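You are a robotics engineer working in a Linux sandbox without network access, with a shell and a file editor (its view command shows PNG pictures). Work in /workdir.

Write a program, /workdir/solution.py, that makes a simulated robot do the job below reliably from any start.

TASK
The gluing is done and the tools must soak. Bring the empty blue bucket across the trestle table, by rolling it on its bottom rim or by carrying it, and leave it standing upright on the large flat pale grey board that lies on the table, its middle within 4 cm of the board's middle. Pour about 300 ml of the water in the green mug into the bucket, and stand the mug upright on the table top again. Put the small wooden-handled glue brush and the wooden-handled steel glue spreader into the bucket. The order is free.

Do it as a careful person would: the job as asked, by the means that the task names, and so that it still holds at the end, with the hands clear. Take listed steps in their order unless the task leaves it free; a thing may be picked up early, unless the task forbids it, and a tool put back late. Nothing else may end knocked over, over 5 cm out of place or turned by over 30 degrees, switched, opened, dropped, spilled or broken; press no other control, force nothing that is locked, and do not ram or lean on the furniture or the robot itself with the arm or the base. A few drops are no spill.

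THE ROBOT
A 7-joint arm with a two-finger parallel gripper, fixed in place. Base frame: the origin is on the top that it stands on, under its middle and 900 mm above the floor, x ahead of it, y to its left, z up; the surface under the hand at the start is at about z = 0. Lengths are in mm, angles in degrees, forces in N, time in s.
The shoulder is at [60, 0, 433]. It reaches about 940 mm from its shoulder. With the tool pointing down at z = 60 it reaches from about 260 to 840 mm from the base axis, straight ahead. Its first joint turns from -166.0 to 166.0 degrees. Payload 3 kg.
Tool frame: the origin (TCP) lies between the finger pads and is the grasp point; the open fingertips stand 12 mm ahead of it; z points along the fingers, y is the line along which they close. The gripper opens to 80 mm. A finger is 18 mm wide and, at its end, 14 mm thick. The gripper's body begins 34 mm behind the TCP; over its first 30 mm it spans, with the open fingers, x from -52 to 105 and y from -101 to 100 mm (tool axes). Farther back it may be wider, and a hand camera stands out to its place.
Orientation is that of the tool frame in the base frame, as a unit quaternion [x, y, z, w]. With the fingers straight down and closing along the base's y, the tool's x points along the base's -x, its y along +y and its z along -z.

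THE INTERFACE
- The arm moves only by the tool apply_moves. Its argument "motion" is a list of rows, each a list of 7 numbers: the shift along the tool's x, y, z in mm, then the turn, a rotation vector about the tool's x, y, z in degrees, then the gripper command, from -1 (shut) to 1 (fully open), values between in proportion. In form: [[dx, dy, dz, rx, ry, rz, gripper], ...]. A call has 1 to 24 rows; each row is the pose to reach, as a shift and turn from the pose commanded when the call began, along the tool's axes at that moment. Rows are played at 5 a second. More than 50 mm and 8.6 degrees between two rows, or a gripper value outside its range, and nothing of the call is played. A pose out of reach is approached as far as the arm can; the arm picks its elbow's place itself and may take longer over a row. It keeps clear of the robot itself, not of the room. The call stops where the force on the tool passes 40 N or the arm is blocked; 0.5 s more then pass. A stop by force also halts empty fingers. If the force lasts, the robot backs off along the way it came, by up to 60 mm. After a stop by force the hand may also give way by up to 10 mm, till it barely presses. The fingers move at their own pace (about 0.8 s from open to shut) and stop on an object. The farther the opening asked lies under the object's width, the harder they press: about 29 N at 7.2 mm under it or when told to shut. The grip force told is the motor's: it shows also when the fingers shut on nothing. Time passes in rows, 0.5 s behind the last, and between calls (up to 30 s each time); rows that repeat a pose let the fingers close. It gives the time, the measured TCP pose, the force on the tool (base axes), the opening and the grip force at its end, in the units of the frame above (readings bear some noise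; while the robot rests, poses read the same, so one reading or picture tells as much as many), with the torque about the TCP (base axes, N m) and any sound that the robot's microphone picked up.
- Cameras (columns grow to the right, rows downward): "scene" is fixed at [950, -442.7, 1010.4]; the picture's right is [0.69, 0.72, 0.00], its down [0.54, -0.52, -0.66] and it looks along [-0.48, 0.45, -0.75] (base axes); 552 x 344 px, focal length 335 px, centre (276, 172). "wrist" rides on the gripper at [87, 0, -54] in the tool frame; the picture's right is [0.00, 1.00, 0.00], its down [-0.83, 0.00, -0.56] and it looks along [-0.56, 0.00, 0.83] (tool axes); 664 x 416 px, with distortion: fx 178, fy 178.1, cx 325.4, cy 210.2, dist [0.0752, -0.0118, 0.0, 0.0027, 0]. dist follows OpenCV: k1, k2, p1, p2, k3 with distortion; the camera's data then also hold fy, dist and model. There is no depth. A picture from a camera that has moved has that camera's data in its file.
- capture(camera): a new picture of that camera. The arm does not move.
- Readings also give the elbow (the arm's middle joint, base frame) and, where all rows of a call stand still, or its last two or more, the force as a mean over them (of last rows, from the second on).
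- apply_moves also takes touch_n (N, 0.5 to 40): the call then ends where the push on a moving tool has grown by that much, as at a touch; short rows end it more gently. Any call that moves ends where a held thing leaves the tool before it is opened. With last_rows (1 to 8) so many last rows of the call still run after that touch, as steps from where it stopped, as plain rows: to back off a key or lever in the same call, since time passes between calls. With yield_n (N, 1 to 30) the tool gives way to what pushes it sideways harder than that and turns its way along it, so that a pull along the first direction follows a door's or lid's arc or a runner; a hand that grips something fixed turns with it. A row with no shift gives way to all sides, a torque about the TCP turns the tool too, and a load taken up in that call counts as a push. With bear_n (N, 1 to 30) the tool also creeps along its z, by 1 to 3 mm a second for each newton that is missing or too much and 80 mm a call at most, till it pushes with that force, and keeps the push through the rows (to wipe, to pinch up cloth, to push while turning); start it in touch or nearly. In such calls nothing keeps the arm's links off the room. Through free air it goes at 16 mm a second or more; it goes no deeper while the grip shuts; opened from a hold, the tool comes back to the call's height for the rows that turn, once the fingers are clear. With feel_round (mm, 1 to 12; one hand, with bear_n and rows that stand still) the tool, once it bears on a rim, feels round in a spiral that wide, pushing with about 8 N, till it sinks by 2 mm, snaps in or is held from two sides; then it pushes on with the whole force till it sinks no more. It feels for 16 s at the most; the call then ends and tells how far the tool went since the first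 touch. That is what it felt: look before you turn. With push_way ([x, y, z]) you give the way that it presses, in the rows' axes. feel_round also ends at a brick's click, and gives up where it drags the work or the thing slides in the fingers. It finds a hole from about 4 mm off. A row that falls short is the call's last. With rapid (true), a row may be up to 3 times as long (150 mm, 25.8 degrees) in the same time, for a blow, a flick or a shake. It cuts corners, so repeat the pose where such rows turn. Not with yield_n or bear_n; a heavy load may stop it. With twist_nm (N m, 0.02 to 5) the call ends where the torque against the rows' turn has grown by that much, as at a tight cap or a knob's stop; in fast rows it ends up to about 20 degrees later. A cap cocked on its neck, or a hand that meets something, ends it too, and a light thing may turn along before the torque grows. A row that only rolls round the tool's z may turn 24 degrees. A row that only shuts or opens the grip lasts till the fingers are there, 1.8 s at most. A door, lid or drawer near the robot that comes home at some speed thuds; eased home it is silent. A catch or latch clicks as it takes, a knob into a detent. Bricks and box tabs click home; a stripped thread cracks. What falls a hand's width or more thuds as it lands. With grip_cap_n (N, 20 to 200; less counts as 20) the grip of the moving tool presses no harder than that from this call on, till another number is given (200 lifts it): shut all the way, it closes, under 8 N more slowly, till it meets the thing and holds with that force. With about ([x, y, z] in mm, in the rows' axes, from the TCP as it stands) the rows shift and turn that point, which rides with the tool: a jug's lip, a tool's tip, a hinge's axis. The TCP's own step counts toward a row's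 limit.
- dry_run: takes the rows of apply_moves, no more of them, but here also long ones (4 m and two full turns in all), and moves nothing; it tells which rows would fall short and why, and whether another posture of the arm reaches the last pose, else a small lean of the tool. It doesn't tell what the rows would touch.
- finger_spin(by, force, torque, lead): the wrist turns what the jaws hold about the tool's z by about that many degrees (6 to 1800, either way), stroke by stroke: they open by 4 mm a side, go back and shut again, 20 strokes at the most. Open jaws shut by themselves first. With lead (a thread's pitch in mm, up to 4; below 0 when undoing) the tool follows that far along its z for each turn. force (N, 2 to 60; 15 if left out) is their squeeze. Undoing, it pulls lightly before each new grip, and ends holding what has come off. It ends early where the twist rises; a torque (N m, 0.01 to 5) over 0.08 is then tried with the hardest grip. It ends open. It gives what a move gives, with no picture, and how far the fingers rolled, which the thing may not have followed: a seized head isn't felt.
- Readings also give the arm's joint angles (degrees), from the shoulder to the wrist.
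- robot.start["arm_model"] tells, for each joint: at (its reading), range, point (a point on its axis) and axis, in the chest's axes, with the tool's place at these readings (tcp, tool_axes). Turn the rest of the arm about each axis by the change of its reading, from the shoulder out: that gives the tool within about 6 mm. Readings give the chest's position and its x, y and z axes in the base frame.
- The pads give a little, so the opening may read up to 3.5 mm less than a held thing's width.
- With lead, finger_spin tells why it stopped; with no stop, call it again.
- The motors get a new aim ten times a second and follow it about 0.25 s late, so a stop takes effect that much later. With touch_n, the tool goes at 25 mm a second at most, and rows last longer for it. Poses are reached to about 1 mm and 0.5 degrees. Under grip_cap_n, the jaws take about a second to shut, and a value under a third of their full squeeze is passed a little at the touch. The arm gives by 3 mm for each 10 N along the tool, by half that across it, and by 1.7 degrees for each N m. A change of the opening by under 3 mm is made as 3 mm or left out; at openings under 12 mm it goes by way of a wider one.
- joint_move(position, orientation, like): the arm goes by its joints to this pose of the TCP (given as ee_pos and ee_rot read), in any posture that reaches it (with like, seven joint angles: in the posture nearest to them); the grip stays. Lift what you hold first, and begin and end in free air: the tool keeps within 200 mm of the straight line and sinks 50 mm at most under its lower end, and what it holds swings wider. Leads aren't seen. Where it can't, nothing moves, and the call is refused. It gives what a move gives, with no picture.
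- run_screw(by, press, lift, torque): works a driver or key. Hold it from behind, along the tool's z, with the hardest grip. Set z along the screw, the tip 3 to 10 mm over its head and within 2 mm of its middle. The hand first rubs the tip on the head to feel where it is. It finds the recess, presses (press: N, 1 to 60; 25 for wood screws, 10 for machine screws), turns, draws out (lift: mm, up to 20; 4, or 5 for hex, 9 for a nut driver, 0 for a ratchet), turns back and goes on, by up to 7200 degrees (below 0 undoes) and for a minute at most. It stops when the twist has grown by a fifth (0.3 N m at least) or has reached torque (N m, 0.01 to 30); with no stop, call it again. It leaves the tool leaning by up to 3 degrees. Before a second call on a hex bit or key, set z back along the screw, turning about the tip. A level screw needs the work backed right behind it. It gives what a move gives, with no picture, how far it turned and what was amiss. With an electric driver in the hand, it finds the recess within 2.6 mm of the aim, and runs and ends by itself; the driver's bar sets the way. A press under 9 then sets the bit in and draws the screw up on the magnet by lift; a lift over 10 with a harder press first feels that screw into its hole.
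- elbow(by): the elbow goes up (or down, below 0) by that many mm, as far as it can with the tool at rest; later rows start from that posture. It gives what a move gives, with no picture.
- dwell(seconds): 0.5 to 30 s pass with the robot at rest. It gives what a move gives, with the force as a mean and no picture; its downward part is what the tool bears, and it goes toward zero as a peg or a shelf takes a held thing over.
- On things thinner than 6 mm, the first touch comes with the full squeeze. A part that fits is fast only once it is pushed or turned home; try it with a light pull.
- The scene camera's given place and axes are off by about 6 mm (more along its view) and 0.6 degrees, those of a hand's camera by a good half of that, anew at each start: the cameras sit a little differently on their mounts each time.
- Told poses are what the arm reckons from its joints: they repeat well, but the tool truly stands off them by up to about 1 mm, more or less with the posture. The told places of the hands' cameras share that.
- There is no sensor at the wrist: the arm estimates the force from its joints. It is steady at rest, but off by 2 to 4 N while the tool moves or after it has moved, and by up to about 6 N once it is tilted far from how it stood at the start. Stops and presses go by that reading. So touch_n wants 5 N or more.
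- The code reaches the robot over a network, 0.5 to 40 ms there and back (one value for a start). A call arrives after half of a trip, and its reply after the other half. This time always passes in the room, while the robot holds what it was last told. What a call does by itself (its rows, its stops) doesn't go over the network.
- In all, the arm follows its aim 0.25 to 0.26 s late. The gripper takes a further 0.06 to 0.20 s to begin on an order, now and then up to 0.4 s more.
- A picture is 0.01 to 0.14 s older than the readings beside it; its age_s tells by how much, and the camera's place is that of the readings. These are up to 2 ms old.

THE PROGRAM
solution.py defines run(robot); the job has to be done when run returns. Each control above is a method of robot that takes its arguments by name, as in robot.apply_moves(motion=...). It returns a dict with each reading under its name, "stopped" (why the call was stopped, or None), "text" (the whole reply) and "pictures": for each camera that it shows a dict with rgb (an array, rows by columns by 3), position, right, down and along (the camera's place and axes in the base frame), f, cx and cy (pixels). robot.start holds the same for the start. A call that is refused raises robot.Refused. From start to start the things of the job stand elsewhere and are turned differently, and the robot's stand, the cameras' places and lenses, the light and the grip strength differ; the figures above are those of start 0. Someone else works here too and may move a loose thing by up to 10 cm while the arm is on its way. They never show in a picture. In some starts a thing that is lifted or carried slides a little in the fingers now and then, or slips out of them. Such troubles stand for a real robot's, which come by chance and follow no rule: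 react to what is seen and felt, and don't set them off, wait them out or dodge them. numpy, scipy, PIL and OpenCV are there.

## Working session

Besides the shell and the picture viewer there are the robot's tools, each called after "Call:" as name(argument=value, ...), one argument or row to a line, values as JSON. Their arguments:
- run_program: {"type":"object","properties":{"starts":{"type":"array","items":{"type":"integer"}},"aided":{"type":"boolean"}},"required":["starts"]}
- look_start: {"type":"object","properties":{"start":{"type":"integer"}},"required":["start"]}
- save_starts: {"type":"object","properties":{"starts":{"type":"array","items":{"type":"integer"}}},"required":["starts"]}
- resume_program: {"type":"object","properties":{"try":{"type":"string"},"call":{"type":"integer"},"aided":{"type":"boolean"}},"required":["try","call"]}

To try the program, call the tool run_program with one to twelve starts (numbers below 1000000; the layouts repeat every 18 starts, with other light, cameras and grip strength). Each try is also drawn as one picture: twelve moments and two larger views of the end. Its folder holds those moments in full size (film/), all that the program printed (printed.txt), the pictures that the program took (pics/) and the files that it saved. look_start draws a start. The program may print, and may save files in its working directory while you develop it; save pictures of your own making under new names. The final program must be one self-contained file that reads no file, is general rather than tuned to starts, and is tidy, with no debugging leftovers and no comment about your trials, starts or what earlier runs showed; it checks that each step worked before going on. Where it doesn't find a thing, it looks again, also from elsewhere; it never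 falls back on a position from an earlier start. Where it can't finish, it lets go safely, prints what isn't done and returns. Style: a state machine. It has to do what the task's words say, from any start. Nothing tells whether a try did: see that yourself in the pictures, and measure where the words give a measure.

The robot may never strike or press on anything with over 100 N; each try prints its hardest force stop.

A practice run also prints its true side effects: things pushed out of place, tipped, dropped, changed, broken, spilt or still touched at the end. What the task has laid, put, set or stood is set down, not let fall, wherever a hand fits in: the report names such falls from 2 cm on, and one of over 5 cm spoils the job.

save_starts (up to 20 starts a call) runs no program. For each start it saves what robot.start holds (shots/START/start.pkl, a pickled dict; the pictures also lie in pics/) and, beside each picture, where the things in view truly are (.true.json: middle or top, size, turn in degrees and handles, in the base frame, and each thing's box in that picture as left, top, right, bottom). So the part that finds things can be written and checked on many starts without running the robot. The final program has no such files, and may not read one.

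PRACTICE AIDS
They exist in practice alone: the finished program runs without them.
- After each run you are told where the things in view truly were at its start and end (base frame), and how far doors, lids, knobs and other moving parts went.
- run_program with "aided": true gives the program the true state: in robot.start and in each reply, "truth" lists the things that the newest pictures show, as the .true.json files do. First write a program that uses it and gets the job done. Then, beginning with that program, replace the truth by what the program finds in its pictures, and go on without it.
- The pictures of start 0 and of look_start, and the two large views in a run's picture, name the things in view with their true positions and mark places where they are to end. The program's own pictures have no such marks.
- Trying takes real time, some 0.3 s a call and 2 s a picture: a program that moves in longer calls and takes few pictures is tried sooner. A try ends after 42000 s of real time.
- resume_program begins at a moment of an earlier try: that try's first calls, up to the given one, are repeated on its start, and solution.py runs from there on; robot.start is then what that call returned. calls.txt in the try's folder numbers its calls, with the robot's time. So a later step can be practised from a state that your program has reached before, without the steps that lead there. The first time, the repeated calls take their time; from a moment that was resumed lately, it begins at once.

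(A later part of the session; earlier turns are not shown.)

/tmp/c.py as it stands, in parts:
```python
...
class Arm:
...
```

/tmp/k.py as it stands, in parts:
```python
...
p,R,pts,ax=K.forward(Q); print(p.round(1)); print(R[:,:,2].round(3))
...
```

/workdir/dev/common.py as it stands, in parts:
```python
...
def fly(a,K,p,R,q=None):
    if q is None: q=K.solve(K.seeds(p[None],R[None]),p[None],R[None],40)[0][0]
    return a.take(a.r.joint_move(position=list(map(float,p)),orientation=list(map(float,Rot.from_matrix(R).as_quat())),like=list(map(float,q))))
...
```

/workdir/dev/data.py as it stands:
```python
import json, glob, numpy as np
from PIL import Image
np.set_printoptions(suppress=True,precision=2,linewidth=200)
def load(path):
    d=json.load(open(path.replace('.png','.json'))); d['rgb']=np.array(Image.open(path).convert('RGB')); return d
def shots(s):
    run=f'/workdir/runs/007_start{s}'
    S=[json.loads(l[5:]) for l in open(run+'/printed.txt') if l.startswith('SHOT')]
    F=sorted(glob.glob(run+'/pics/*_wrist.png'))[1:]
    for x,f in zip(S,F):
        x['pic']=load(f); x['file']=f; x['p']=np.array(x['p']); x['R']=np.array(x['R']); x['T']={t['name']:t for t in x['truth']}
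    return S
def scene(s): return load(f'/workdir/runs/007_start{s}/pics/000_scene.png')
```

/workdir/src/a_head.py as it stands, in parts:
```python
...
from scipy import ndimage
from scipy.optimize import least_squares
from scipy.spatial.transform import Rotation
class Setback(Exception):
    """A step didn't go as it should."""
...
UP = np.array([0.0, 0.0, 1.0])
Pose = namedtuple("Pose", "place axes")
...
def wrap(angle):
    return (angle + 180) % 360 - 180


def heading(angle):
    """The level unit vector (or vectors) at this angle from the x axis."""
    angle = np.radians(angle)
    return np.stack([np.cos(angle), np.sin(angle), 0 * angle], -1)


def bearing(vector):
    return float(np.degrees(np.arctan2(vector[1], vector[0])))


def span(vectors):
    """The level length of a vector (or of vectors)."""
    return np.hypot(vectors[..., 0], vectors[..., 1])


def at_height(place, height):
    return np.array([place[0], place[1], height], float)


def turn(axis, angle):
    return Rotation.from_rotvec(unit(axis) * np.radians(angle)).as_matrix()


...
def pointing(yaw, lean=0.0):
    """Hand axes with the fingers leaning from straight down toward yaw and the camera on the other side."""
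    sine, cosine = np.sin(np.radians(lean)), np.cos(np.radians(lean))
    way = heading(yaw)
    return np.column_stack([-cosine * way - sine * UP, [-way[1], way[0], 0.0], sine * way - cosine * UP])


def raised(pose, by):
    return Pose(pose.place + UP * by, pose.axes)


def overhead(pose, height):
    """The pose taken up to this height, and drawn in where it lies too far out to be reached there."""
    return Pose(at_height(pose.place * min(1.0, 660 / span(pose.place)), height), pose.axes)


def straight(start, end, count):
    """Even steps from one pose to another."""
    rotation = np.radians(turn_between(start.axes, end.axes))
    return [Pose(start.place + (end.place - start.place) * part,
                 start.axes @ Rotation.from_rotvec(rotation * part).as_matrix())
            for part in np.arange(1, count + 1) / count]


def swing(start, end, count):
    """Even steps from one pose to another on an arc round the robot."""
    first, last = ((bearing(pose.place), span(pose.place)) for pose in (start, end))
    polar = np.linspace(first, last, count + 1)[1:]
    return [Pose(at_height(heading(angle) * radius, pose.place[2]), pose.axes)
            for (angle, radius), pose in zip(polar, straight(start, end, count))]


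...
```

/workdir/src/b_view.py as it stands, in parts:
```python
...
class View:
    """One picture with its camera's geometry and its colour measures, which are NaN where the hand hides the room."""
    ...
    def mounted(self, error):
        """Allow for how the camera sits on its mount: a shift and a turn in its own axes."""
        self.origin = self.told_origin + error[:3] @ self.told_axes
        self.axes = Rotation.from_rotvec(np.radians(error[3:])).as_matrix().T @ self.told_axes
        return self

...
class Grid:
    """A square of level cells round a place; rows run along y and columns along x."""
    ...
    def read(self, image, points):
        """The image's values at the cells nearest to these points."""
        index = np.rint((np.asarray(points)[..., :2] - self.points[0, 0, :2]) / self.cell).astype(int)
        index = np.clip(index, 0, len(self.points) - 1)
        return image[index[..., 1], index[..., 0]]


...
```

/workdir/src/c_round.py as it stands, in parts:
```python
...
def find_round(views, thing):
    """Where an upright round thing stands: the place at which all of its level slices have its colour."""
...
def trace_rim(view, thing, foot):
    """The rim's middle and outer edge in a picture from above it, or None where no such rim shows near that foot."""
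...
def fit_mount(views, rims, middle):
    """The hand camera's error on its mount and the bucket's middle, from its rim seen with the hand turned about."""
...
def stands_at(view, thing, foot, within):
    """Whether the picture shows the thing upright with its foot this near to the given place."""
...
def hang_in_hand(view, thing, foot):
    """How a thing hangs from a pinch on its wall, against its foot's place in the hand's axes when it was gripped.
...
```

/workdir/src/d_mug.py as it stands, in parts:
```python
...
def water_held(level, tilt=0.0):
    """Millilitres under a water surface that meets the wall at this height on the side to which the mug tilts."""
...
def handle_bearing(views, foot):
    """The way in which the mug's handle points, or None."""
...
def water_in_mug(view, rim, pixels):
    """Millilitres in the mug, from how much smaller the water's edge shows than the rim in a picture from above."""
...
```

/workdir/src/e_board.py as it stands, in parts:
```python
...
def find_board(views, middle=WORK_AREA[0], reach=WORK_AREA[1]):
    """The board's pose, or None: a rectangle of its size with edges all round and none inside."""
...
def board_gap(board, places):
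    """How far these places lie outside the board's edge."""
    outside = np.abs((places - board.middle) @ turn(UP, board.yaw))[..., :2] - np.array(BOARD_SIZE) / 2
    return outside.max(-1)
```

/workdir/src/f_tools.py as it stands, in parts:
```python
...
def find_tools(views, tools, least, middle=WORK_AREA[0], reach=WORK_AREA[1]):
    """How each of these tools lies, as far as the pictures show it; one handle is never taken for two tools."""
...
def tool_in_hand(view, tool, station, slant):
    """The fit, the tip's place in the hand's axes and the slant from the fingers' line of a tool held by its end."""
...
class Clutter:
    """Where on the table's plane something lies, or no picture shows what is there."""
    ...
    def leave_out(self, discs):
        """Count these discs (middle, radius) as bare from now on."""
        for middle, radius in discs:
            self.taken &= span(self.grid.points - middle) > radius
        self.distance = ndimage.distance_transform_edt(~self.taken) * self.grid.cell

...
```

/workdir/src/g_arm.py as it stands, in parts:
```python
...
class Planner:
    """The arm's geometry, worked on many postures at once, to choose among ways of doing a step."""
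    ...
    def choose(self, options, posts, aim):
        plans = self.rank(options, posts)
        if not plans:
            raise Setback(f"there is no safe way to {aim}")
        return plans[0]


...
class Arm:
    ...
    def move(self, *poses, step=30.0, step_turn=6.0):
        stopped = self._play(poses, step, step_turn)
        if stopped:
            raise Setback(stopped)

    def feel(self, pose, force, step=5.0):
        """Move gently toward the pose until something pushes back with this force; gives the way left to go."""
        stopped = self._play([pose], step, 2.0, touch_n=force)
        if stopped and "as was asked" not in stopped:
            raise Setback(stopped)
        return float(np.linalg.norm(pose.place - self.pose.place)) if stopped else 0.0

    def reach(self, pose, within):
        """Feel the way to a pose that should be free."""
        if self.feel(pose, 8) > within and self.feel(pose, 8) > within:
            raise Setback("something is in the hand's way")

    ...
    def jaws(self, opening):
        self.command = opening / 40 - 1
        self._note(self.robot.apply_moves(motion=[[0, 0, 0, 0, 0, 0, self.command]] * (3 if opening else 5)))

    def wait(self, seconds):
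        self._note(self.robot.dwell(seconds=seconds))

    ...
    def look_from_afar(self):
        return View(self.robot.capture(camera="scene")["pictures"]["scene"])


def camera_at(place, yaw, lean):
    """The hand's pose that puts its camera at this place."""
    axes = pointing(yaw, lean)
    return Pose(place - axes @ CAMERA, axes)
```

```bash
cd /workdir/src && sed -i 's/^from scipy.optimize import least_squares/from scipy.optimize import least_squares\nfrom scipy.spatial import ConvexHull/' a_head.py && cat > h_grips.py <<'EOF'

# ---------------------------------------------------------------- grips and poses

PINCH = {BUCKET: (117.0, 18.0), MUG: (48.0, 26.0)}  # the pads' distance from the axis and depth under the rim
OPENING = {BUCKET: 50.0, MUG: 36.0, BRUSH: 46.0, SPREADER: 46.0}
WIDTHS = {BUCKET: (1.0, 16.0), MUG: (1.0, 9.0), BRUSH: (14.0, 34.0), SPREADER: (24.0, 34.0)}
MUG_HANG = 3.3  # the pads line up with the mug's tapered wall, which tilts it by this much
END_LEAN = 36.0  # the farthest that the hand can lean back over a handle's end without touching the table
FINGERTIPS = np.array([[x, y, 12.0] for x in (-9, 9) for y in (-37, 37)])
HAND_CORNERS = np.array([[x, side * y, -34.0] for x, y in ((-52, 30), (-22, 101), (22, 101), (105, 25))
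                         for side in (-1, 0, 1)])
ToolGrip = namedtuple("ToolGrip", "station flip lean roll")


def wall_pinch(thing, foot, angle, side):
    """The hand upright, pinching a round thing's wall at this bearing from its axis."""
    radius, depth = PINCH[thing]
    return Pose(foot + heading(angle) * radius + UP * (thing.height - depth), pointing(angle + side))


def pouring(bucket, way, side, tilt):
    """The hand's pose that tilts the mug toward this bearing, with its lip over the bucket's middle."""
    radius, depth = PINCH[MUG]
    rise = 25 + MUG.height * np.cos(np.radians(tilt)) + 45 * max(0.0, 1 - tilt / 30)
    lip = bucket + heading(way) * 10 + UP * (BUCKET.height + rise)
    tipped = turn(heading(way + 90), tilt)
    return Pose(lip - tipped @ (heading(way) * (radius + MUG.top_radius) + UP * depth),
                tipped @ pointing(way + 180 + side))


def tilt_that_leaves(water):
    """The mug's tilt at which it holds just this much."""
    tilts = np.arange(86.0, 0.0, -1.0)
    return float(np.interp(water, [water_held(MUG.height, tilt) for tilt in tilts], tilts))


def end_grip(tool):
    return ToolGrip(tool.end_station, 0, -END_LEAN, 0)


def tool_pinch(lying, grip):
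    """The hand astride a lying tool, with its fingertips just over the table."""
    axes = turn(heading(lying.yaw), grip.roll) @ pointing(lying.yaw + grip.flip, grip.lean)
    height = 2 - (FINGERTIPS @ axes[2]).min()
    return Pose(at_height(lying.middle + heading(lying.yaw) * grip.station, height), axes)


def hand_room(clutter, pose, under):
    """How far the parts of the hand that are lower than this keep from what lies on the table."""
    parts = pose.place + np.vstack([FINGERTIPS, HAND_CORNERS]) @ pose.axes.T
    return float(clutter.room(parts[parts[:, 2] < under]).min())


def approach(pose):
    return [overhead(pose, 450), *straight(overhead(pose, 450), raised(pose, 130), 2), pose]


def lowering(bucket, yaw, tip, slant):
    """The hand centred in the bucket with the tool's tip on its floor, the tool leaning slightly toward yaw."""
    lean = slant - 6
    axes = pointing(yaw, lean)
    return Pose(bucket + heading(yaw) * 62 * np.sin(np.radians(lean)) + UP * (3 - (axes @ tip)[2]), axes)

EOF
cat > i_job.py <<'EOF'

# ---------------------------------------------------------------- the job

POUR = 300.0
Held = namedtuple("Held", "thing plan grip")


class Job:
    """A state machine: each state is a method that does one step, checks it and returns the next state."""

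    def __init__(self, robot):
        self.refused = robot.Refused
        self.arm, self.planner = Arm(robot), Planner(robot.start)
        self.views, self.clutter = [], None
        self.bucket = self.board = self.mug = self.mug_handle = self.jar = None
        self.bucket_home = self.table = None
        self.bucket_placed = False
        self.pinched_at = []
        self.first_water = self.water = self.last_tilt = None
        self.clinging = 27.0
        self.lying, self.soaking, self.ferried, self.blocked = {}, {}, set(), []
        self.held, self.opening = None, 80.0
        self.visits = Counter()

    def run(self):
        state = self.survey
        while state is not None:
            self.visits[state.__name__] += 1
            try:
                state = state()
            except (Setback, self.refused) as trouble:
                print(f"Setback in {state.__name__}: {trouble}")
                self.visits["setbacks"] += 1
                state = self.recover
            if state is not None and (self.visits["setbacks"] > 9 or self.visits[state.__name__] > 20):
                state = self.give_up

    # ---- what is known

    def posts(self, without=None):
        posts = list(ROBOT_POSTS)
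        if self.bucket is not None and without is not BUCKET:
            posts.append(Post(self.bucket, BUCKET.top_radius, self.bucket[2] + BUCKET.height))
        if self.mug is not None and without is not MUG:
            posts.append(Post(self.mug, 53, MUG.height))
            handle = (self.mug, 95) if self.mug_handle is None else (self.mug + heading(self.mug_handle) * 70, 25)
            posts.append(Post(*handle, 108))
        if self.jar is not None:
            posts.append(Post(self.jar, 85, JAR.height))
        return posts

    def poured(self):
        return 0.0 if self.first_water is None else self.first_water - self.water

    def needs_water(self):
        return self.first_water is None or (self.poured() < POUR - 30 and self.water > 30)

    def tools_left(self):
        return [tool for tool in (BRUSH, SPREADER) if tool not in self.soaking]

    def on_table(self, places):
        """How far these places lie inside the area spanned by things that stood on the table."""
        return -(places[..., :2] @ self.table[:, :2].T + self.table[:, 2]).max(-1)

    def free_places(self, room):
        places = Grid(*WORK_AREA, 30).points.reshape(-1, 3)
        return places[(self.clutter.room(places) > room) & (self.on_table(places) > 55)
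                      & (board_gap(self.board, places) > 90) & (span(places) > 300) & (span(places) < 680)]

    # ---- looking

    def go_and_look(self, poses, aim, height=TRAVEL_HEIGHT):
        self.arm.fly(self.planner.choose([Option([pose]) for pose in poses], self.posts(), aim), height)
        return self.arm.look()

    def sweep(self, radius, height, bearings):
        """Pictures of the table from these bearings, taken from the nearer end on."""
        bearings = sorted(bearings, reverse=bearing(self.arm.pose.place) > np.mean(bearings))
        return [self.go_and_look([camera_at(at_height(heading(angle) * radius, height), angle, -17)], "look round")
                for angle in bearings]

    def search(self, find, name):
        """What the finder makes of the latest pictures, or else of new ones from other places."""
        found = find(self.views)
        for radius, height in ((600, 520), (380, 700)):
            if found is None:
                found = find(self.sweep(radius, height, range(-75, 100, 34)))
        if found is None:
            raise Setback(f"the {name} is nowhere to be seen")
        return found

    def rim_of(self, thing, view, foot):
        seen = find_round([view], thing)
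        rim = None if seen is None or span(seen - foot) > 45 else trace_rim(view, thing, at_height(seen, foot[2]))
        if rim is None:
            raise Setback(f"the {thing.name} no longer stands where it was")
        return rim

    # ---- gripping and letting go

    def close_on(self, thing, plan, grip):
        self.arm.reach(grip, 4)
        self.arm.jaws(0)
        least, most = WIDTHS[thing]
        if not least < self.arm.width < most:
            raise Setback(f"the fingers missed the {thing.name}")
        self.held = Held(thing, plan, grip)

    def open_for(self, thing):
        self.opening = OPENING[thing]
        self.arm.jaws(self.opening)

    def pinch_wall(self, thing, foot, plan):
        grip = plan.poses[1]
        self.arm.fly(plan)
        self.open_for(thing)
        self.arm.move(raised(grip, 90))
        if not stands_at(self.arm.look(), thing, foot, 10):
            raise Setback(f"the {thing.name} no longer stands where it was")
        self.arm.move(raised(grip, 50))
        self.close_on(thing, plan, grip)

    def check_hang(self, foot, most_slide, most_swing):
        """Make sure that the round thing in the hand still hangs as it was gripped; gives the picture."""
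        thing, grip, view = self.held.thing, self.held.grip, self.arm.look()
        fit, slide, swung, _ = hang_in_hand(view, thing, (foot - grip.place) @ grip.axes)
        if self.arm.width < WIDTHS[thing][0] or fit < 0.6:
            raise Setback(f"the {thing.name} isn't in the hand")
        if slide > most_slide or abs(swung) > most_swing:
            raise Setback(f"the {thing.name} has slid in the fingers")
        return view

    def set_down(self, pose, highest=50.0):
        """Lower what the hand holds until the table bears it, open the fingers and draw them out."""
        beyond, force = (10, 12 if self.held.thing is BUCKET else 9) if self.held.thing in PINCH else (1.5, 8)
        if self.arm.pose.place[2] > pose.place[2] + 70:
            self.arm.move(raised(pose, 65), step=15, step_turn=3)
        end = raised(pose, -beyond)
        if all(self.arm.feel(end, force, step=3) > beyond + most for most in (20, highest)):
            raise Setback(f"something is under the {self.held.thing.name}")
        self.held = None
        self.arm.jaws(self.opening)
        self.arm.move(raised(self.arm.pose, 70), step=15)

    def put_back(self):
        thing, plan, grip = self.held
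        if span(self.arm.pose.place - grip.place) > 30:
            if thing in PINCH:
                height = max(self.arm.pose.place[2], plan.poses[2].place[2])
                level = Pose(at_height(self.arm.pose.place, height), pointing(bearing(self.arm.pose.axes[:, 1]) - 90))
                way = swing(level, Pose(at_height(grip.place, height), grip.axes), 12)
                self.arm.move(level, *way, step=15, step_turn=2)
            else:
                self.arm.fly(plan, 520)
                self.arm.move(raised(grip, 130))
        self.set_down(grip, highest=np.inf)

    def let_go(self):
        """Put back what is still in the hand, open the fingers and go up."""
        if self.held is not None and self.arm.width > WIDTHS[self.held.thing][0] / 2:
            self.put_back()
        self.held = None
        self.arm.jaws(self.opening)
        self.arm.rise()

    # ---- states: finding things

    def survey(self):
        self.arm.rise()
        self.opening = 80.0
        self.arm.jaws(self.opening)
        self.views = self.sweep(500, 620, (-45, 10, 65))
        self.clutter = Clutter(self.views)
        self.bucket = self.search(lambda views: find_round(views, BUCKET), BUCKET.name)
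        self.mug = self.search(lambda views: find_round(views, MUG), MUG.name)
        self.mug_handle = handle_bearing(self.views, self.mug) if self.first_water is not None else None
        self.lying = find_tools(self.views, self.tools_left(), 0.45)
        jar = find_round(self.views + [self.arm.look_from_afar()], JAR)
        self.jar = self.jar if jar is None else jar
        if self.board is None:
            self.board = self.search(find_board, "board")
            self.bucket_home = self.bucket
            marks = [np.zeros(3), self.board.middle, *(lying.middle for lying in self.lying.values()),
                     *(self.bucket + RING * BUCKET.foot_radius), *(self.mug + RING * MUG.foot_radius)]
            self.table = ConvexHull(np.array(marks)[:, :2]).equations
        elif not self.bucket_placed:
            flanks = self.sweep(span(self.board.middle), 620, bearing(self.board.middle) + np.array([-36, 36]))
            self.board = find_board(self.views + flanks, self.board.middle, 400) or self.board
        return self.inspect_bucket

    def inspect_bucket(self):
        foot = at_height(self.bucket, BOARD_TOP if board_gap(self.board, self.bucket) < -40 else 0)

        def look(roll):
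            return self.go_and_look([Pose(foot + UP * 420, pointing(bearing(foot) + roll))], "look into the bucket")

        views = [look(roll) for roll in ((-60, 45, 165) if self.arm.mount is None else (20,))]
        rims = [self.rim_of(BUCKET, view, foot) for view in views]
        if self.arm.mount is None:
            mount = fit_mount(views, [pixels for _, pixels in rims], rims[0][0])
            rims = [self.rim_of(BUCKET, view.mounted(mount), foot) for view in views]
            if max(span(rim - rims[0][0]) for rim, _ in rims) > 3:
                raise Setback("the bucket moved while it was being measured")
            self.arm.mount = mount
        self.bucket = at_height(rims[-1][0], foot[2])
        settled = self.bucket_placed or self.visits["carry_bucket"] > 2
        self.bucket_placed = span(self.bucket - self.board.middle) < (32 if settled else 22)
        if not self.bucket_placed:
            return self.grip_bucket
        if self.needs_water():
            return self.inspect_mug
        return self.grip_tool if self.tools_left() else self.finish

    # ---- states: the bucket

    def grip_bucket(self):
        start, goal, posts = self.bucket, self.board.middle, self.posts(without=BUCKET)
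        way = np.array([pose.place for pose in swing(Pose(start, np.eye(3)), Pose(goal, np.eye(3)), 20)])
        near = [post.height for post in posts if span(way - post.place).min() < post.radius + 150]
        lift = 85 + max([40, *near]) * (span(goal - start) > 80)
        options = []
        for angle, side in product(range(0, 360, 20), (90, -90)):
            first, last = (wall_pinch(BUCKET, foot, bearing(foot) + angle, side) for foot in (start, goal))
            swung = np.array([foot + heading(bearing(foot) + angle) * 45 + UP * 90 for foot in (start, goal)])
            room = min(gap(swung, post).min() for post in posts) - 110
            again = any(abs(wrap(bearing(start) + angle - earlier)) < 30 for earlier in self.pinched_at)
            poses = [overhead(first, TRAVEL_HEIGHT), first, raised(first, lift),
                     *swing(raised(first, lift), raised(last, lift), 6), last]
            options.append(Option(poses, 0.5 * min(room, 40) - 10 * again, bearing(start) + angle))
        plan = self.planner.choose(options, posts, "carry the bucket")
        self.pinched_at.append(plan.detail)
        self.pinch_wall(BUCKET, start, plan)
        return self.carry_bucket

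    def carry_bucket(self):
        poses = self.held.plan.poses
        self.arm.move(poses[2], step=10)
        self.check_hang(self.bucket, 20, 20)
        self.arm.move(*poses[3:-1], step=20, step_turn=3)
        self.set_down(poses[-1])
        return self.survey

    # ---- states: the water

    def inspect_mug(self):
        poses = [camera_at(at_height(self.mug, 275), yaw, lean) for yaw in range(0, 360, 30) for lean in (-34, -26)]
        plan = self.planner.choose([Option([overhead(pose, TRAVEL_HEIGHT), pose]) for pose in poses],
                                   self.posts(), "look into the mug")
        self.arm.fly(plan)
        far = self.arm.look()
        self.rim_of(MUG, far, self.mug)
        self.arm.move(plan.poses[1])
        near = self.arm.look()
        rim, pixels = self.rim_of(MUG, near, self.mug)
        self.mug = at_height(rim, 0)
        self.mug_handle = handle_bearing([far, near], self.mug)
        water = water_in_mug(near, rim, pixels)
        if water is None or self.mug_handle is None:
            raise Setback("the mug's water or handle can't be made out")
        self.water = water
        self.first_water = self.first_water or water
        if self.last_tilt is not None:
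            self.clinging = float(np.clip(water - water_held(MUG.height, self.last_tilt), 0, 70))
        return self.grip_mug if self.needs_water() else self.survey

    def grip_mug(self):
        tilt = tilt_that_leaves(self.first_water - POUR - self.clinging)
        options = []
        for angle, side, swivel in product(range(0, 360, 15), (90, -90), range(-90, 91, 30)):
            if 45 < abs(wrap(angle - self.mug_handle)) < 120:
                grip = wall_pinch(MUG, self.mug, angle, side)
                way = angle + 180 + bearing(self.bucket) - bearing(self.mug) + swivel
                over = pouring(self.bucket, way, side, 0)
                top = Pose(at_height(grip.place, over.place[2]), grip.axes)
                poses = [top, grip, top, *swing(top, over, 5),
                         *(pouring(self.bucket, way, side, part * tilt) for part in (0.25, 0.5, 0.75, 1))]
                options.append(Option(poses, -0.03 * abs(swivel), (way, side, tilt)))
        self.pinch_wall(MUG, self.mug, self.planner.choose(options, self.posts(without=MUG), "pour"))
        return self.pour

    def pour(self):
        poses, (way, side, tilt) = self.held.plan.poses, self.held.plan.detail
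        strict = self.visits["pour"] < 4
        limits = (8, 7) if strict else (30, 15)

        def tip(start, end, rate):
            tilts = np.linspace(start, end, int(np.ceil(abs(end - start) / rate * 5)) + 1)[1:]
            self.arm.move(*(pouring(self.bucket, way, side, angle) for angle in tilts))

        self.arm.move(raised(self.held.grip, 50), step=5)
        self.arm.move(raised(self.held.grip, 110), step=12)
        self.check_hang(self.mug, *limits)
        self.arm.move(*poses[2:8], step=15, step_turn=2)
        if not stands_at(self.check_hang(self.mug, *limits), BUCKET, self.bucket, 20):
            raise Setback("the bucket no longer stands where it was")
        brim = max(0.0, tilt_that_leaves(self.water) - MUG_HANG - 5)
        tip(0, brim, 10)
        self.last_tilt = tilt
        tip(brim, tilt - MUG_HANG, 3)
        self.arm.wait(3)
        tip(tilt - MUG_HANG, 0, 10)
        self.arm.wait(2)
        return self.return_mug

    def return_mug(self):
        """Stand the mug where it was, or, if it was in the way of a tool, on a free place."""
        here, grip = self.arm.pose, self.held.grip
        handles = np.array([lying.middle + heading(lying.yaw) * 50 for lying in self.lying.values()]).reshape(-1, 3)

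        def option(foot, swivel, bonus):
            turned = turn(UP, bearing(foot) - bearing(self.mug) + swivel)
            end = Pose(foot + turned @ (grip.place - self.mug), turned @ grip.axes)
            way = swing(here, Pose(at_height(end.place, here.place[2]), end.axes), 6)
            return Option([here, *way, end], bonus, foot)

        plans = []
        if any(span(handles - self.mug) < 210):
            options = [option(foot, swivel, 0.15 * min(span(handles - foot).min(), 300)
                              + 0.15 * min(span(foot - self.bucket_home), 280) - 0.03 * abs(swivel))
                       for foot in self.free_places(100) for swivel in (-40, 0, 40)]
            plans = self.planner.rank(options, self.posts(without=MUG))
        chosen = plans[0] if plans else option(self.mug, 0, 0)
        self.arm.move(*chosen.poses[1:-1], step=15, step_turn=2)
        self.set_down(chosen.poses[-1])
        self.mug, self.mug_handle = chosen.detail, None
        return self.inspect_mug

    # ---- states: the tools

    def plan_end_grip(self, tool, lying):
        pose = tool_pinch(lying, end_grip(tool))
        if tool not in self.ferried and hand_room(self.clutter, pose, 20) < 8:
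            return None
        plans = self.planner.rank([Option(approach(pose), 0, (end_grip(tool), None))], self.posts())
        return plans[0] if plans else None

    def plan_ferry(self, tool, lying):
        """A grip that is within reach now, with a place to lay the tool where its end can then be gripped."""
        options = []
        for rank, flip, lean, roll in product(range(len(tool.stations)), (0, 180), range(-40, 20, 8), (0, -7, 7)):
            grip = ToolGrip(tool.stations[rank], flip, lean, roll)
            pose = tool_pinch(lying, grip)
            if pose.place[2] + (HAND_CORNERS @ pose.axes[2]).min() > 9:
                bonus = 2 * min(hand_room(self.clutter, pose, 20), 10) - 4 * rank - 0.1 * abs(lean) - abs(roll)
                options.append(Option(approach(pose), bonus, grip))
        layings = []
        for middle, yaw in product(self.free_places(50), range(0, 360, 20)):
            line = middle + heading(yaw) * np.linspace(-100, 100, 7)[:, None]
            if self.on_table(line).min() > 0 and self.clutter.room(line).min() > 45:
                pose = tool_pinch(Lying(middle, yaw), end_grip(tool))
                room = min(self.clutter.room(line).min() - 30, hand_room(self.clutter, pose, 45))
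                layings.append(Option(approach(pose), 0.5 * min(room, 50) + 0.2 * min(self.on_table(line).min(), 60),
                                      Lying(middle, yaw)))
        layings = self.planner.rank(sorted(layings, key=lambda option: -option.bonus)[:900], self.posts())[:150]
        for plan in self.planner.rank(options, self.posts())[:8]:
            ways = self.planner.rank([Option(approach(tool_pinch(laying.detail, plan.detail)), -0.1 * rank, laying.detail)
                                      for rank, laying in enumerate(layings)], self.posts())
            if ways:
                return plan._replace(detail=(plan.detail, ways[0]))
        raise Setback(f"there is no safe way to pick up the {tool.name}")

    def grip_tool(self):
        left = self.tools_left()
        tool = next((tool for tool in left if tool in self.ferried), left[self.visits["setbacks"] // 3 % len(left)])
        if tool not in self.lying:
            self.lying[tool] = self.search(lambda views: find_tools(views, left, 0.5).get(tool), tool.name)
        lying = self.lying[tool]
        self.clutter.leave_out([(lying.middle + heading(lying.yaw) * station, 28) for station in range(-90, 101, 10)])
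        plan = self.plan_end_grip(tool, lying) or self.plan_ferry(tool, lying)
        self.arm.fly(plan)
        self.open_for(tool)
        grip = plan.poses[-1]
        for height in (130, 55):
            self.arm.move(raised(grip, height))
            seen = find_tools([self.arm.look()], left, 0.65, lying.middle, 200).get(tool)
            if seen is None or span(seen.middle - lying.middle) > 20 or abs(wrap(seen.yaw - lying.yaw)) > 10:
                raise Setback(f"the {tool.name} no longer lies where it was")
            grip = tool_pinch(seen, plan.detail[0])
        self.arm.move(raised(grip, 30), step=12)
        self.close_on(tool, plan, grip)
        self.arm.move(raised(grip, 130), step=12)
        if self.arm.width < WIDTHS[tool][0]:
            raise Setback(f"the {tool.name} isn't in the hand")
        return self.soak_tool if plan.detail[1] is None else self.ferry_tool

    def ferry_tool(self):
        tool, way = self.held.thing, self.held.plan.detail[1]
        self.arm.fly(way, 450)
        self.arm.move(way.poses[-2])
        self.set_down(way.poses[-1])
        self.lying[tool] = way.detail
        self.ferried.add(tool)
        return self.grip_tool

    def held_tool(self, view):
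        """The held tool's tip and slant."""
        tool = self.held.thing
        fit, tip, slant = tool_in_hand(view, tool, tool.end_station, 90 - END_LEAN)
        if self.arm.width < WIDTHS[tool][0] or fit < 0.4 or not 10 < slant < 63 or np.linalg.norm(tip) < 160:
            raise Setback(f"the {tool.name} has slid in the fingers")
        return tip, slant

    def soak_tool(self):
        tool, foot = self.held.thing, self.bucket
        view = self.go_and_look([Pose(foot + UP * 510, pointing(yaw, -8)) for yaw in range(0, 360, 30)],
                                "look into the bucket", 480)
        rim, _ = self.rim_of(BUCKET, view, foot)
        if span(rim - foot) > 5:
            raise Setback("the bucket no longer stands where it was")
        tip, slant = self.held_tool(view)
        options = []
        for yaw in range(0, 360, 10):
            low = lowering(foot, yaw, tip, slant)
            bonus = -sum(0.6 * abs(abs(wrap(yaw - other)) - 125) for other in self.soaking.values())
            bonus -= 40 * sum(abs(wrap(yaw - other)) < 35 for other in self.blocked)
            options.append(Option([Pose(at_height(low.place, foot[2] + 510), low.axes), raised(low, 150), low], bonus, yaw))
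        plan = self.planner.choose(options, self.posts(without=BUCKET), f"lower the {tool.name} into the bucket")
        self.arm.fly(plan, 500)
        if np.linalg.norm(self.held_tool(self.arm.look())[0] - tip) > 20:
            return self.soak_tool
        self.arm.move(plan.poses[1], step=15)
        end = raised(plan.poses[2], -12)
        if all(self.arm.feel(end, 7) > 12 + most for most in (10, 35)):
            self.blocked.append(plan.detail)
            self.arm.move(plan.poses[0], step=15)
            return self.soak_tool
        self.held = None
        self.arm.jaws(52)
        self.arm.move(plan.poses[1], step=10)
        self.arm.move(plan.poses[0])
        self.soaking[tool] = plan.detail
        self.ferried.discard(tool)
        return self.survey

    # ---- states: recovering and ending

    def recover(self):
        self.let_go()
        return self.survey

    def give_up(self):
        try:
            self.let_go()
        except (Setback, self.refused) as trouble:
            print(f"Couldn't clear the hand: {trouble}")
        return self.report()

    def finish(self):
        self.arm.rise(520)
        return self.report()

    def report(self):
        undone = [f"the {tool.name} isn't in the bucket" for tool in self.tools_left()]
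        if abs(self.poured() - POUR) > 50:
            undone.insert(0, f"about {self.poured():.0f} ml were poured instead of {POUR:.0f}")
        if not self.bucket_placed:
            undone.insert(0, "the bucket isn't on the board's middle")
        print("Not done: " + "; ".join(undone) if undone else
              f"Done: the bucket is {span(self.bucket - self.board.middle):.0f} mm from the board's middle "
              f"and holds about {self.poured():.0f} ml and both tools.")


def run(robot):
    Job(robot).run()
EOF
cd ../dev && cat > lib.py <<'EOF'
import glob
exec(''.join(open(f).read() for f in sorted(glob.glob('/workdir/src/[a-z]_*.py'))))
from data import *
def V(x): return View(x['pic'],Pose(x['p'],x['R']),x['w'])
def tc(x,n):
    t=x['T'].get(n)
    if t is None: return None
    c=np.array(t['centre'],float)
    if n=='mug': c=c+heading(t['yaw'])*21.5
    return c
EOF
python - <<'EOF'
from lib import *
print(np.abs(pointing(33,20)-turn(UP,33)@np.diag([-1.,1,-1])@turn([0,1,0],-20)).max())
import pickle,time
# in-hand checks on earlier pictures
def hv(f,w):
    p=load(f); ax=np.array([p['right'],p['down'],p['along']]); cam=np.array([[0,1,0],[-0.829,0,-0.559],[-0.559,0,0.829]])
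    R=Rotation.from_matrix(ax.T@cam).as_matrix(); return View(p,Pose(np.array(p['position'])-R@np.array([86.5,0,-53.7]),R),w)
for f,th,w,foot in (('007',BUCKET,6,(0,-117,232)),('015',BUCKET,6,(0,-117,232)),('046',MUG,4,(0,-48,94)),('053',MUG,4,(0,-48,94)),('060',MUG,4,(0,-48,94))):
    t=time.time(); v=hv(f'/workdir/runs/005_start4/pics/{f}_wrist.png',w); print(f,np.array(hang_in_hand(v,th,np.array(foot,float))),time.time()-t)
for s in (1,2,3):
  for f in sorted(glob.glob(f'/workdir/runs/006_start{s}/pics/*_wrist.png'))[1:]:
    v=hv(f,28); a=[tool_in_hand(v,t,t.length/2-17,54) for t in (SPREADER,BRUSH)]; k=int(a[1][0]>a[0][0])
    if a[k][0]>0.45: print(s,f[-13:-10],round(v.hand.place[2]),'SB'[k],round(a[k][0],2),a[k][1],round(a[k][2],1))
EOF
```

```text
1.1102230246251565e-16
007 [ 0.97 21.36  3.84  2.4 ] 0.23879265785217285
015 [ 0.93  5.76  7.44 -3.6 ] 0.16019868850708008
046 [  0.96 -12.72   0.96  -1.44] 0.1522688865661621
053 [ 0.95 -4.56 -0.96 -3.6 ] 0.14099526405334473
060 [ 0.89 -6.96 -1.44 -4.56] 0.14734601974487305
1 023 118 S 0.7 [ 11.3    0.   211.68] 0.2
1 029 117 S 0.84 [ 84.38   0.   183.03] 21.2
1 038 118 S 0.68 [ 13.61   0.   211.51] 1.0
1 043 146 S 0.7 [ 20.67   0.   209.85] 3.8
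1 048 17 S 0.94 [140.24   0.   139.87] 46.0
1 050 148 S 0.94 [138.63   0.   142.78] 44.8
1 054 480 S 0.76 [134.82   0.   149.3 ] 42.4
1 057 310 S 0.79 [136.96   0.   147.66] 42.8
1 071 114 S 0.54 [ 15.55   0.   211.2 ] 3.0
1 085 114 S 0.69 [ 20.6    0.   211.08] 2.2
1 090 147 B 0.61 [ 67.61   0.   160.45] 25.8
1 095 18 B 0.89 [138.06   0.   119.13] 47.6
1 097 147 B 0.91 [135.74   0.   119.18] 47.6
1 101 480 B 0.55 [137.67   0.   117.09] 51.8
1 103 311 B 0.65 [132.88   0.   120.31] 46.0
2 024 118 S 0.72 [ 70.86   0.   199.7 ] 17.2
2 030 117 S 0.91 [137.15   0.   143.  ] 42.0
2 039 116 S 0.76 [ 78.87   0.   196.48] 22.0
2 044 147 S 0.67 [ 38.36   0.   208.23] 11.0
2 049 17 S 0.95 [142.41   0.   139.01] 46.2
2 051 147 S 0.95 [141.14   0.   141.66] 45.4
2 056 481 S 0.79 [135.84   0.   151.61] 42.4
2 058 310 S 0.77 [139.74   0.   144.7 ] 44.0
2 078 116 S 0.73 [-26.18  -0.   198.11] -5.6
2 093 147 B 0.57 [ 68.27   0.   158.87] 23.2
2 097 17 B 0.9 [141.77   0.   123.57] 49.8
2 100 147 B 0.88 [141.77   0.   123.57] 49.8
2 104 481 B 0.58 [142.44   0.   122.14] 51.0
2 106 310 B 0.64 [141.08   0.   120.31] 49.0
3 031 114 S 0.65 [ 12.48   0.   192.28] 0.0
3 045 146 S 0.7 [ 43.36   0.   207.57] 15.0
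3 050 17 S 0.92 [137.57   0.   145.85] 42.0
3 052 147 S 0.92 [137.69   0.   145.74] 42.0
3 057 481 S 0.65 [136.22   0.   159.66] 42.0
3 059 310 S 0.72 [136.49   0.   145.24] 40.0
3 079 116 S 0.63 [102.74   0.   185.54] 25.6
3 092 147 B 0.6 [ 68.15   0.   164.31] 25.0
3 097 17 B 0.89 [142.36   0.   122.15] 50.2
3 099 148 B 0.89 [141.95   0.   122.64] 50.2
3 106 310 B 0.52 [143.87   0.   118.92] 51.8
```

```bash
cd /workdir; wc -l src/*.py; cat src/a_head.py src/b_view.py
```

```text
  102 src/a_head.py
  109 src/b_view.py
  148 src/c_round.py
   38 src/d_mug.py
   57 src/e_board.py
  131 src/f_tools.py
  207 src/g_arm.py
   63 src/h_grips.py
  464 src/i_job.py
 1319 total
"""Stand the bucket on the board, pour 300 ml of water into it and put the two glue tools in to soak.

Lengths are in mm, angles in degrees, places in the robot's base frame.
"""
from collections import Counter, namedtuple
from itertools import product

import cv2
import numpy as np
from scipy import ndimage
from scipy.optimize import least_squares
from scipy.spatial import ConvexHull
from scipy.spatial.transform import Rotation


class Setback(Exception):
    """A step didn't go as it should."""


# ---------------------------------------------------------------- geometry

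UP = np.array([0.0, 0.0, 1.0])
Pose = namedtuple("Pose", "place axes")


def unit(vector):
    vector = np.asarray(vector, float)
    return vector / np.linalg.norm(vector)


def wrap(angle):
    return (angle + 180) % 360 - 180


def heading(angle):
    """The level unit vector (or vectors) at this angle from the x axis."""
    angle = np.radians(angle)
    return np.stack([np.cos(angle), np.sin(angle), 0 * angle], -1)


def bearing(vector):
    return float(np.degrees(np.arctan2(vector[1], vector[0])))


def span(vectors):
    """The level length of a vector (or of vectors)."""
    return np.hypot(vectors[..., 0], vectors[..., 1])


def at_height(place, height):
    return np.array([place[0], place[1], height], float)


def turn(axis, angle):
    return Rotation.from_rotvec(unit(axis) * np.radians(angle)).as_matrix()


def turn_between(start, end):
    """The rotation vector, in degrees and in the first axes, that leads from them to the second."""
    return np.degrees(Rotation.from_matrix(start.T @ end).as_rotvec())


def pointing(yaw, lean=0.0):
    """Hand axes with the fingers leaning from straight down toward yaw and the camera on the other side."""
    sine, cosine = np.sin(np.radians(lean)), np.cos(np.radians(lean))
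    way = heading(yaw)
    return np.column_stack([-cosine * way - sine * UP, [-way[1], way[0], 0.0], sine * way - cosine * UP])


def raised(pose, by):
    return Pose(pose.place + UP * by, pose.axes)


def overhead(pose, height):
    """The pose taken up to this height, and drawn in where it lies too far out to be reached there."""
    return Pose(at_height(pose.place * min(1.0, 660 / span(pose.place)), height), pose.axes)


def straight(start, end, count):
    """Even steps from one pose to another."""
    rotation = np.radians(turn_between(start.axes, end.axes))
    return [Pose(start.place + (end.place - start.place) * part,
                 start.axes @ Rotation.from_rotvec(rotation * part).as_matrix())
            for part in np.arange(1, count + 1) / count]


def swing(start, end, count):
    """Even steps from one pose to another on an arc round the robot."""
    first, last = ((bearing(pose.place), span(pose.place)) for pose in (start, end))
    polar = np.linspace(first, last, count + 1)[1:]
    return [Pose(at_height(heading(angle) * radius, pose.place[2]), pose.axes)
            for (angle, radius), pose in zip(polar, straight(start, end, count))]


def climb(score, start, steps, rounds):
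    """The best score near the start and where it is, by ever finer grids."""
    offsets = np.array(list(product((-2, -1, 0, 1, 2), repeat=len(start)))) * np.asarray(steps, float)
    for _ in range(rounds):
        scores = score(start + offsets)
        start, offsets = start + offsets[np.argmax(scores)], offsets / 2.5
    return scores.max(), start


# ---------------------------------------------------------------- pictures

class View:
    """One picture with its camera's geometry and its colour measures, which are NaN where the hand hides the room."""

    def __init__(self, picture, hand=None, opening=0.0):
        self.told_origin = np.array(picture["position"], float)
        self.told_axes = np.array([unit(picture[key]) for key in ("right", "down", "along")])
        self.origin, self.axes = self.told_origin, self.told_axes
        self.focal = np.array([picture["f"], picture.get("fy") or picture["f"]], float)
        self.centre = np.array([picture["cx"], picture["cy"]], float) - 0.5
        self.dist = np.zeros(5) if picture.get("dist") is None else np.array(picture["dist"], float)
        rgb = cv2.GaussianBlur(np.asarray(picture["rgb"], np.float32)[..., :3], (0, 0), 0.6)
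        self.pixels = np.stack(np.meshgrid(np.arange(rgb.shape[1]), np.arange(rgb.shape[0])), -1).astype(float)
        level = rgb.mean(2)
        pale = (level > np.percentile(level, 50)) & (level < 245)
        rgb /= np.median(rgb[pale] / level[pale, None], axis=0)
        self.hand = hand
        if hand is not None:
            rgb[self._behind_hand(opening)] = np.nan
        red, green, blue = (np.ascontiguousarray(layer) for layer in np.moveaxis(rgb, 2, 0))
        self.light = np.log((red + green + blue) / 3 + 8)
        self.blue = (blue - red) / (blue + red + 16)
        self.green = (green - np.maximum(red, blue)) / (green + 10)
        self.yellow = (np.minimum(1.15 * red, green) - blue) / (green + 10)
        self.warm = (red - blue) / (red + 10)
        self.tool_warmth = np.where(self.green > 0.1, np.nan, np.maximum(self.warm, -0.07)).astype(np.float32)

    def _behind_hand(self, opening):
        """The pixels that may show the fingers or the gripper's body."""
        camera, rays = (self.origin - self.hand.place) @ self.hand.axes, self.rays(self.pixels) @ self.hand.axes
        hidden = np.zeros(rays.shape[:2], bool)
        for x in (12.0, 0.0, -12.0):
            hit = camera + rays * ((x - camera[0]) / np.minimum(rays[..., :1], -1e-3))
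            side, ahead = np.abs(hit[..., 1]) - opening / 2, hit[..., 2]
            hidden |= (ahead < 21) & (side > -7) & (side < 24 + (12 - ahead) * 0.9) | (ahead < -19)
        return hidden

    def mounted(self, error):
        """Allow for how the camera sits on its mount: a shift and a turn in its own axes."""
        self.origin = self.told_origin + error[:3] @ self.told_axes
        self.axes = Rotation.from_rotvec(np.radians(error[3:])).as_matrix().T @ self.told_axes
        return self

    def _distort(self, xy):
        k1, k2, p1, p2, k3 = self.dist
        x, y = xy[..., 0], xy[..., 1]
        rr = x * x + y * y
        radial = 1 + rr * (k1 + rr * (k2 + rr * k3))
        return np.stack([x * radial + 2 * p1 * x * y + p2 * (rr + 2 * x * x),
                         y * radial + p1 * (rr + 2 * y * y) + 2 * p2 * x * y], -1)

    def project(self, points):
        """Pixels of base-frame points; those outside the lens's field land far off the picture."""
        local = (np.asarray(points, float) - self.origin) @ self.axes.T
        xy = local[..., :2] / np.maximum(local[..., 2:], 1e-3)
        inside = (xy ** 2).sum(-1, keepdims=True) < 4.8
        return np.where(inside, self._distort(np.where(inside, xy, 0)) * self.focal + self.centre, -1e4)

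    def rays(self, pixels):
        seen = (np.asarray(pixels, float) - self.centre) / self.focal
        xy = seen.copy()
        for _ in range(8):
            xy += (seen - self._distort(xy)) * 0.85
        return np.concatenate([xy, np.ones(xy.shape[:-1] + (1,))], -1) @ self.axes

    def on_plane(self, pixels, height):
        rays = self.rays(pixels)
        return self.origin + rays * ((height - self.origin[2]) / np.minimum(rays[..., 2:], -1e-3))

    def sample(self, image, points):
        """The image where it shows these points, NaN where it doesn't."""
        pixels = self.project(points).astype(np.float32)
        values = cv2.remap(image, pixels.reshape(-1, pixels.shape[-2], 2), None, cv2.INTER_LINEAR, borderValue=np.nan)
        return values.reshape(pixels.shape[:-1])


class Grid:
    """A square of level cells round a place; rows run along y and columns along x."""

    def __init__(self, middle, reach, cell):
        steps = np.arange(-int(reach / cell), int(reach / cell) + 1) * float(cell)
        x, y = np.meshgrid(middle[0] + steps, middle[1] + steps)
        self.cell = cell
        self.points = np.stack([x, y, 0 * x], -1)

    def at(self, height):
        return self.points + UP * height

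    def disc(self, radius):
        steps = np.arange(-int(radius / self.cell), int(radius / self.cell) + 1) * self.cell
        return (np.hypot(*np.meshgrid(steps, steps)) <= radius).astype(np.float32)

    def read(self, image, points):
        """The image's values at the cells nearest to these points."""
        index = np.rint((np.asarray(points)[..., :2] - self.points[0, 0, :2]) / self.cell).astype(int)
        index = np.clip(index, 0, len(self.points) - 1)
        return image[index[..., 1], index[..., 0]]


def correlate(image, kernel):
    return cv2.filter2D(np.asarray(image, np.float32), -1, np.asarray(kernel, np.float32),
                        borderType=cv2.BORDER_CONSTANT)


def peak(image):
    return np.unravel_index(np.argmax(image), image.shape)
```

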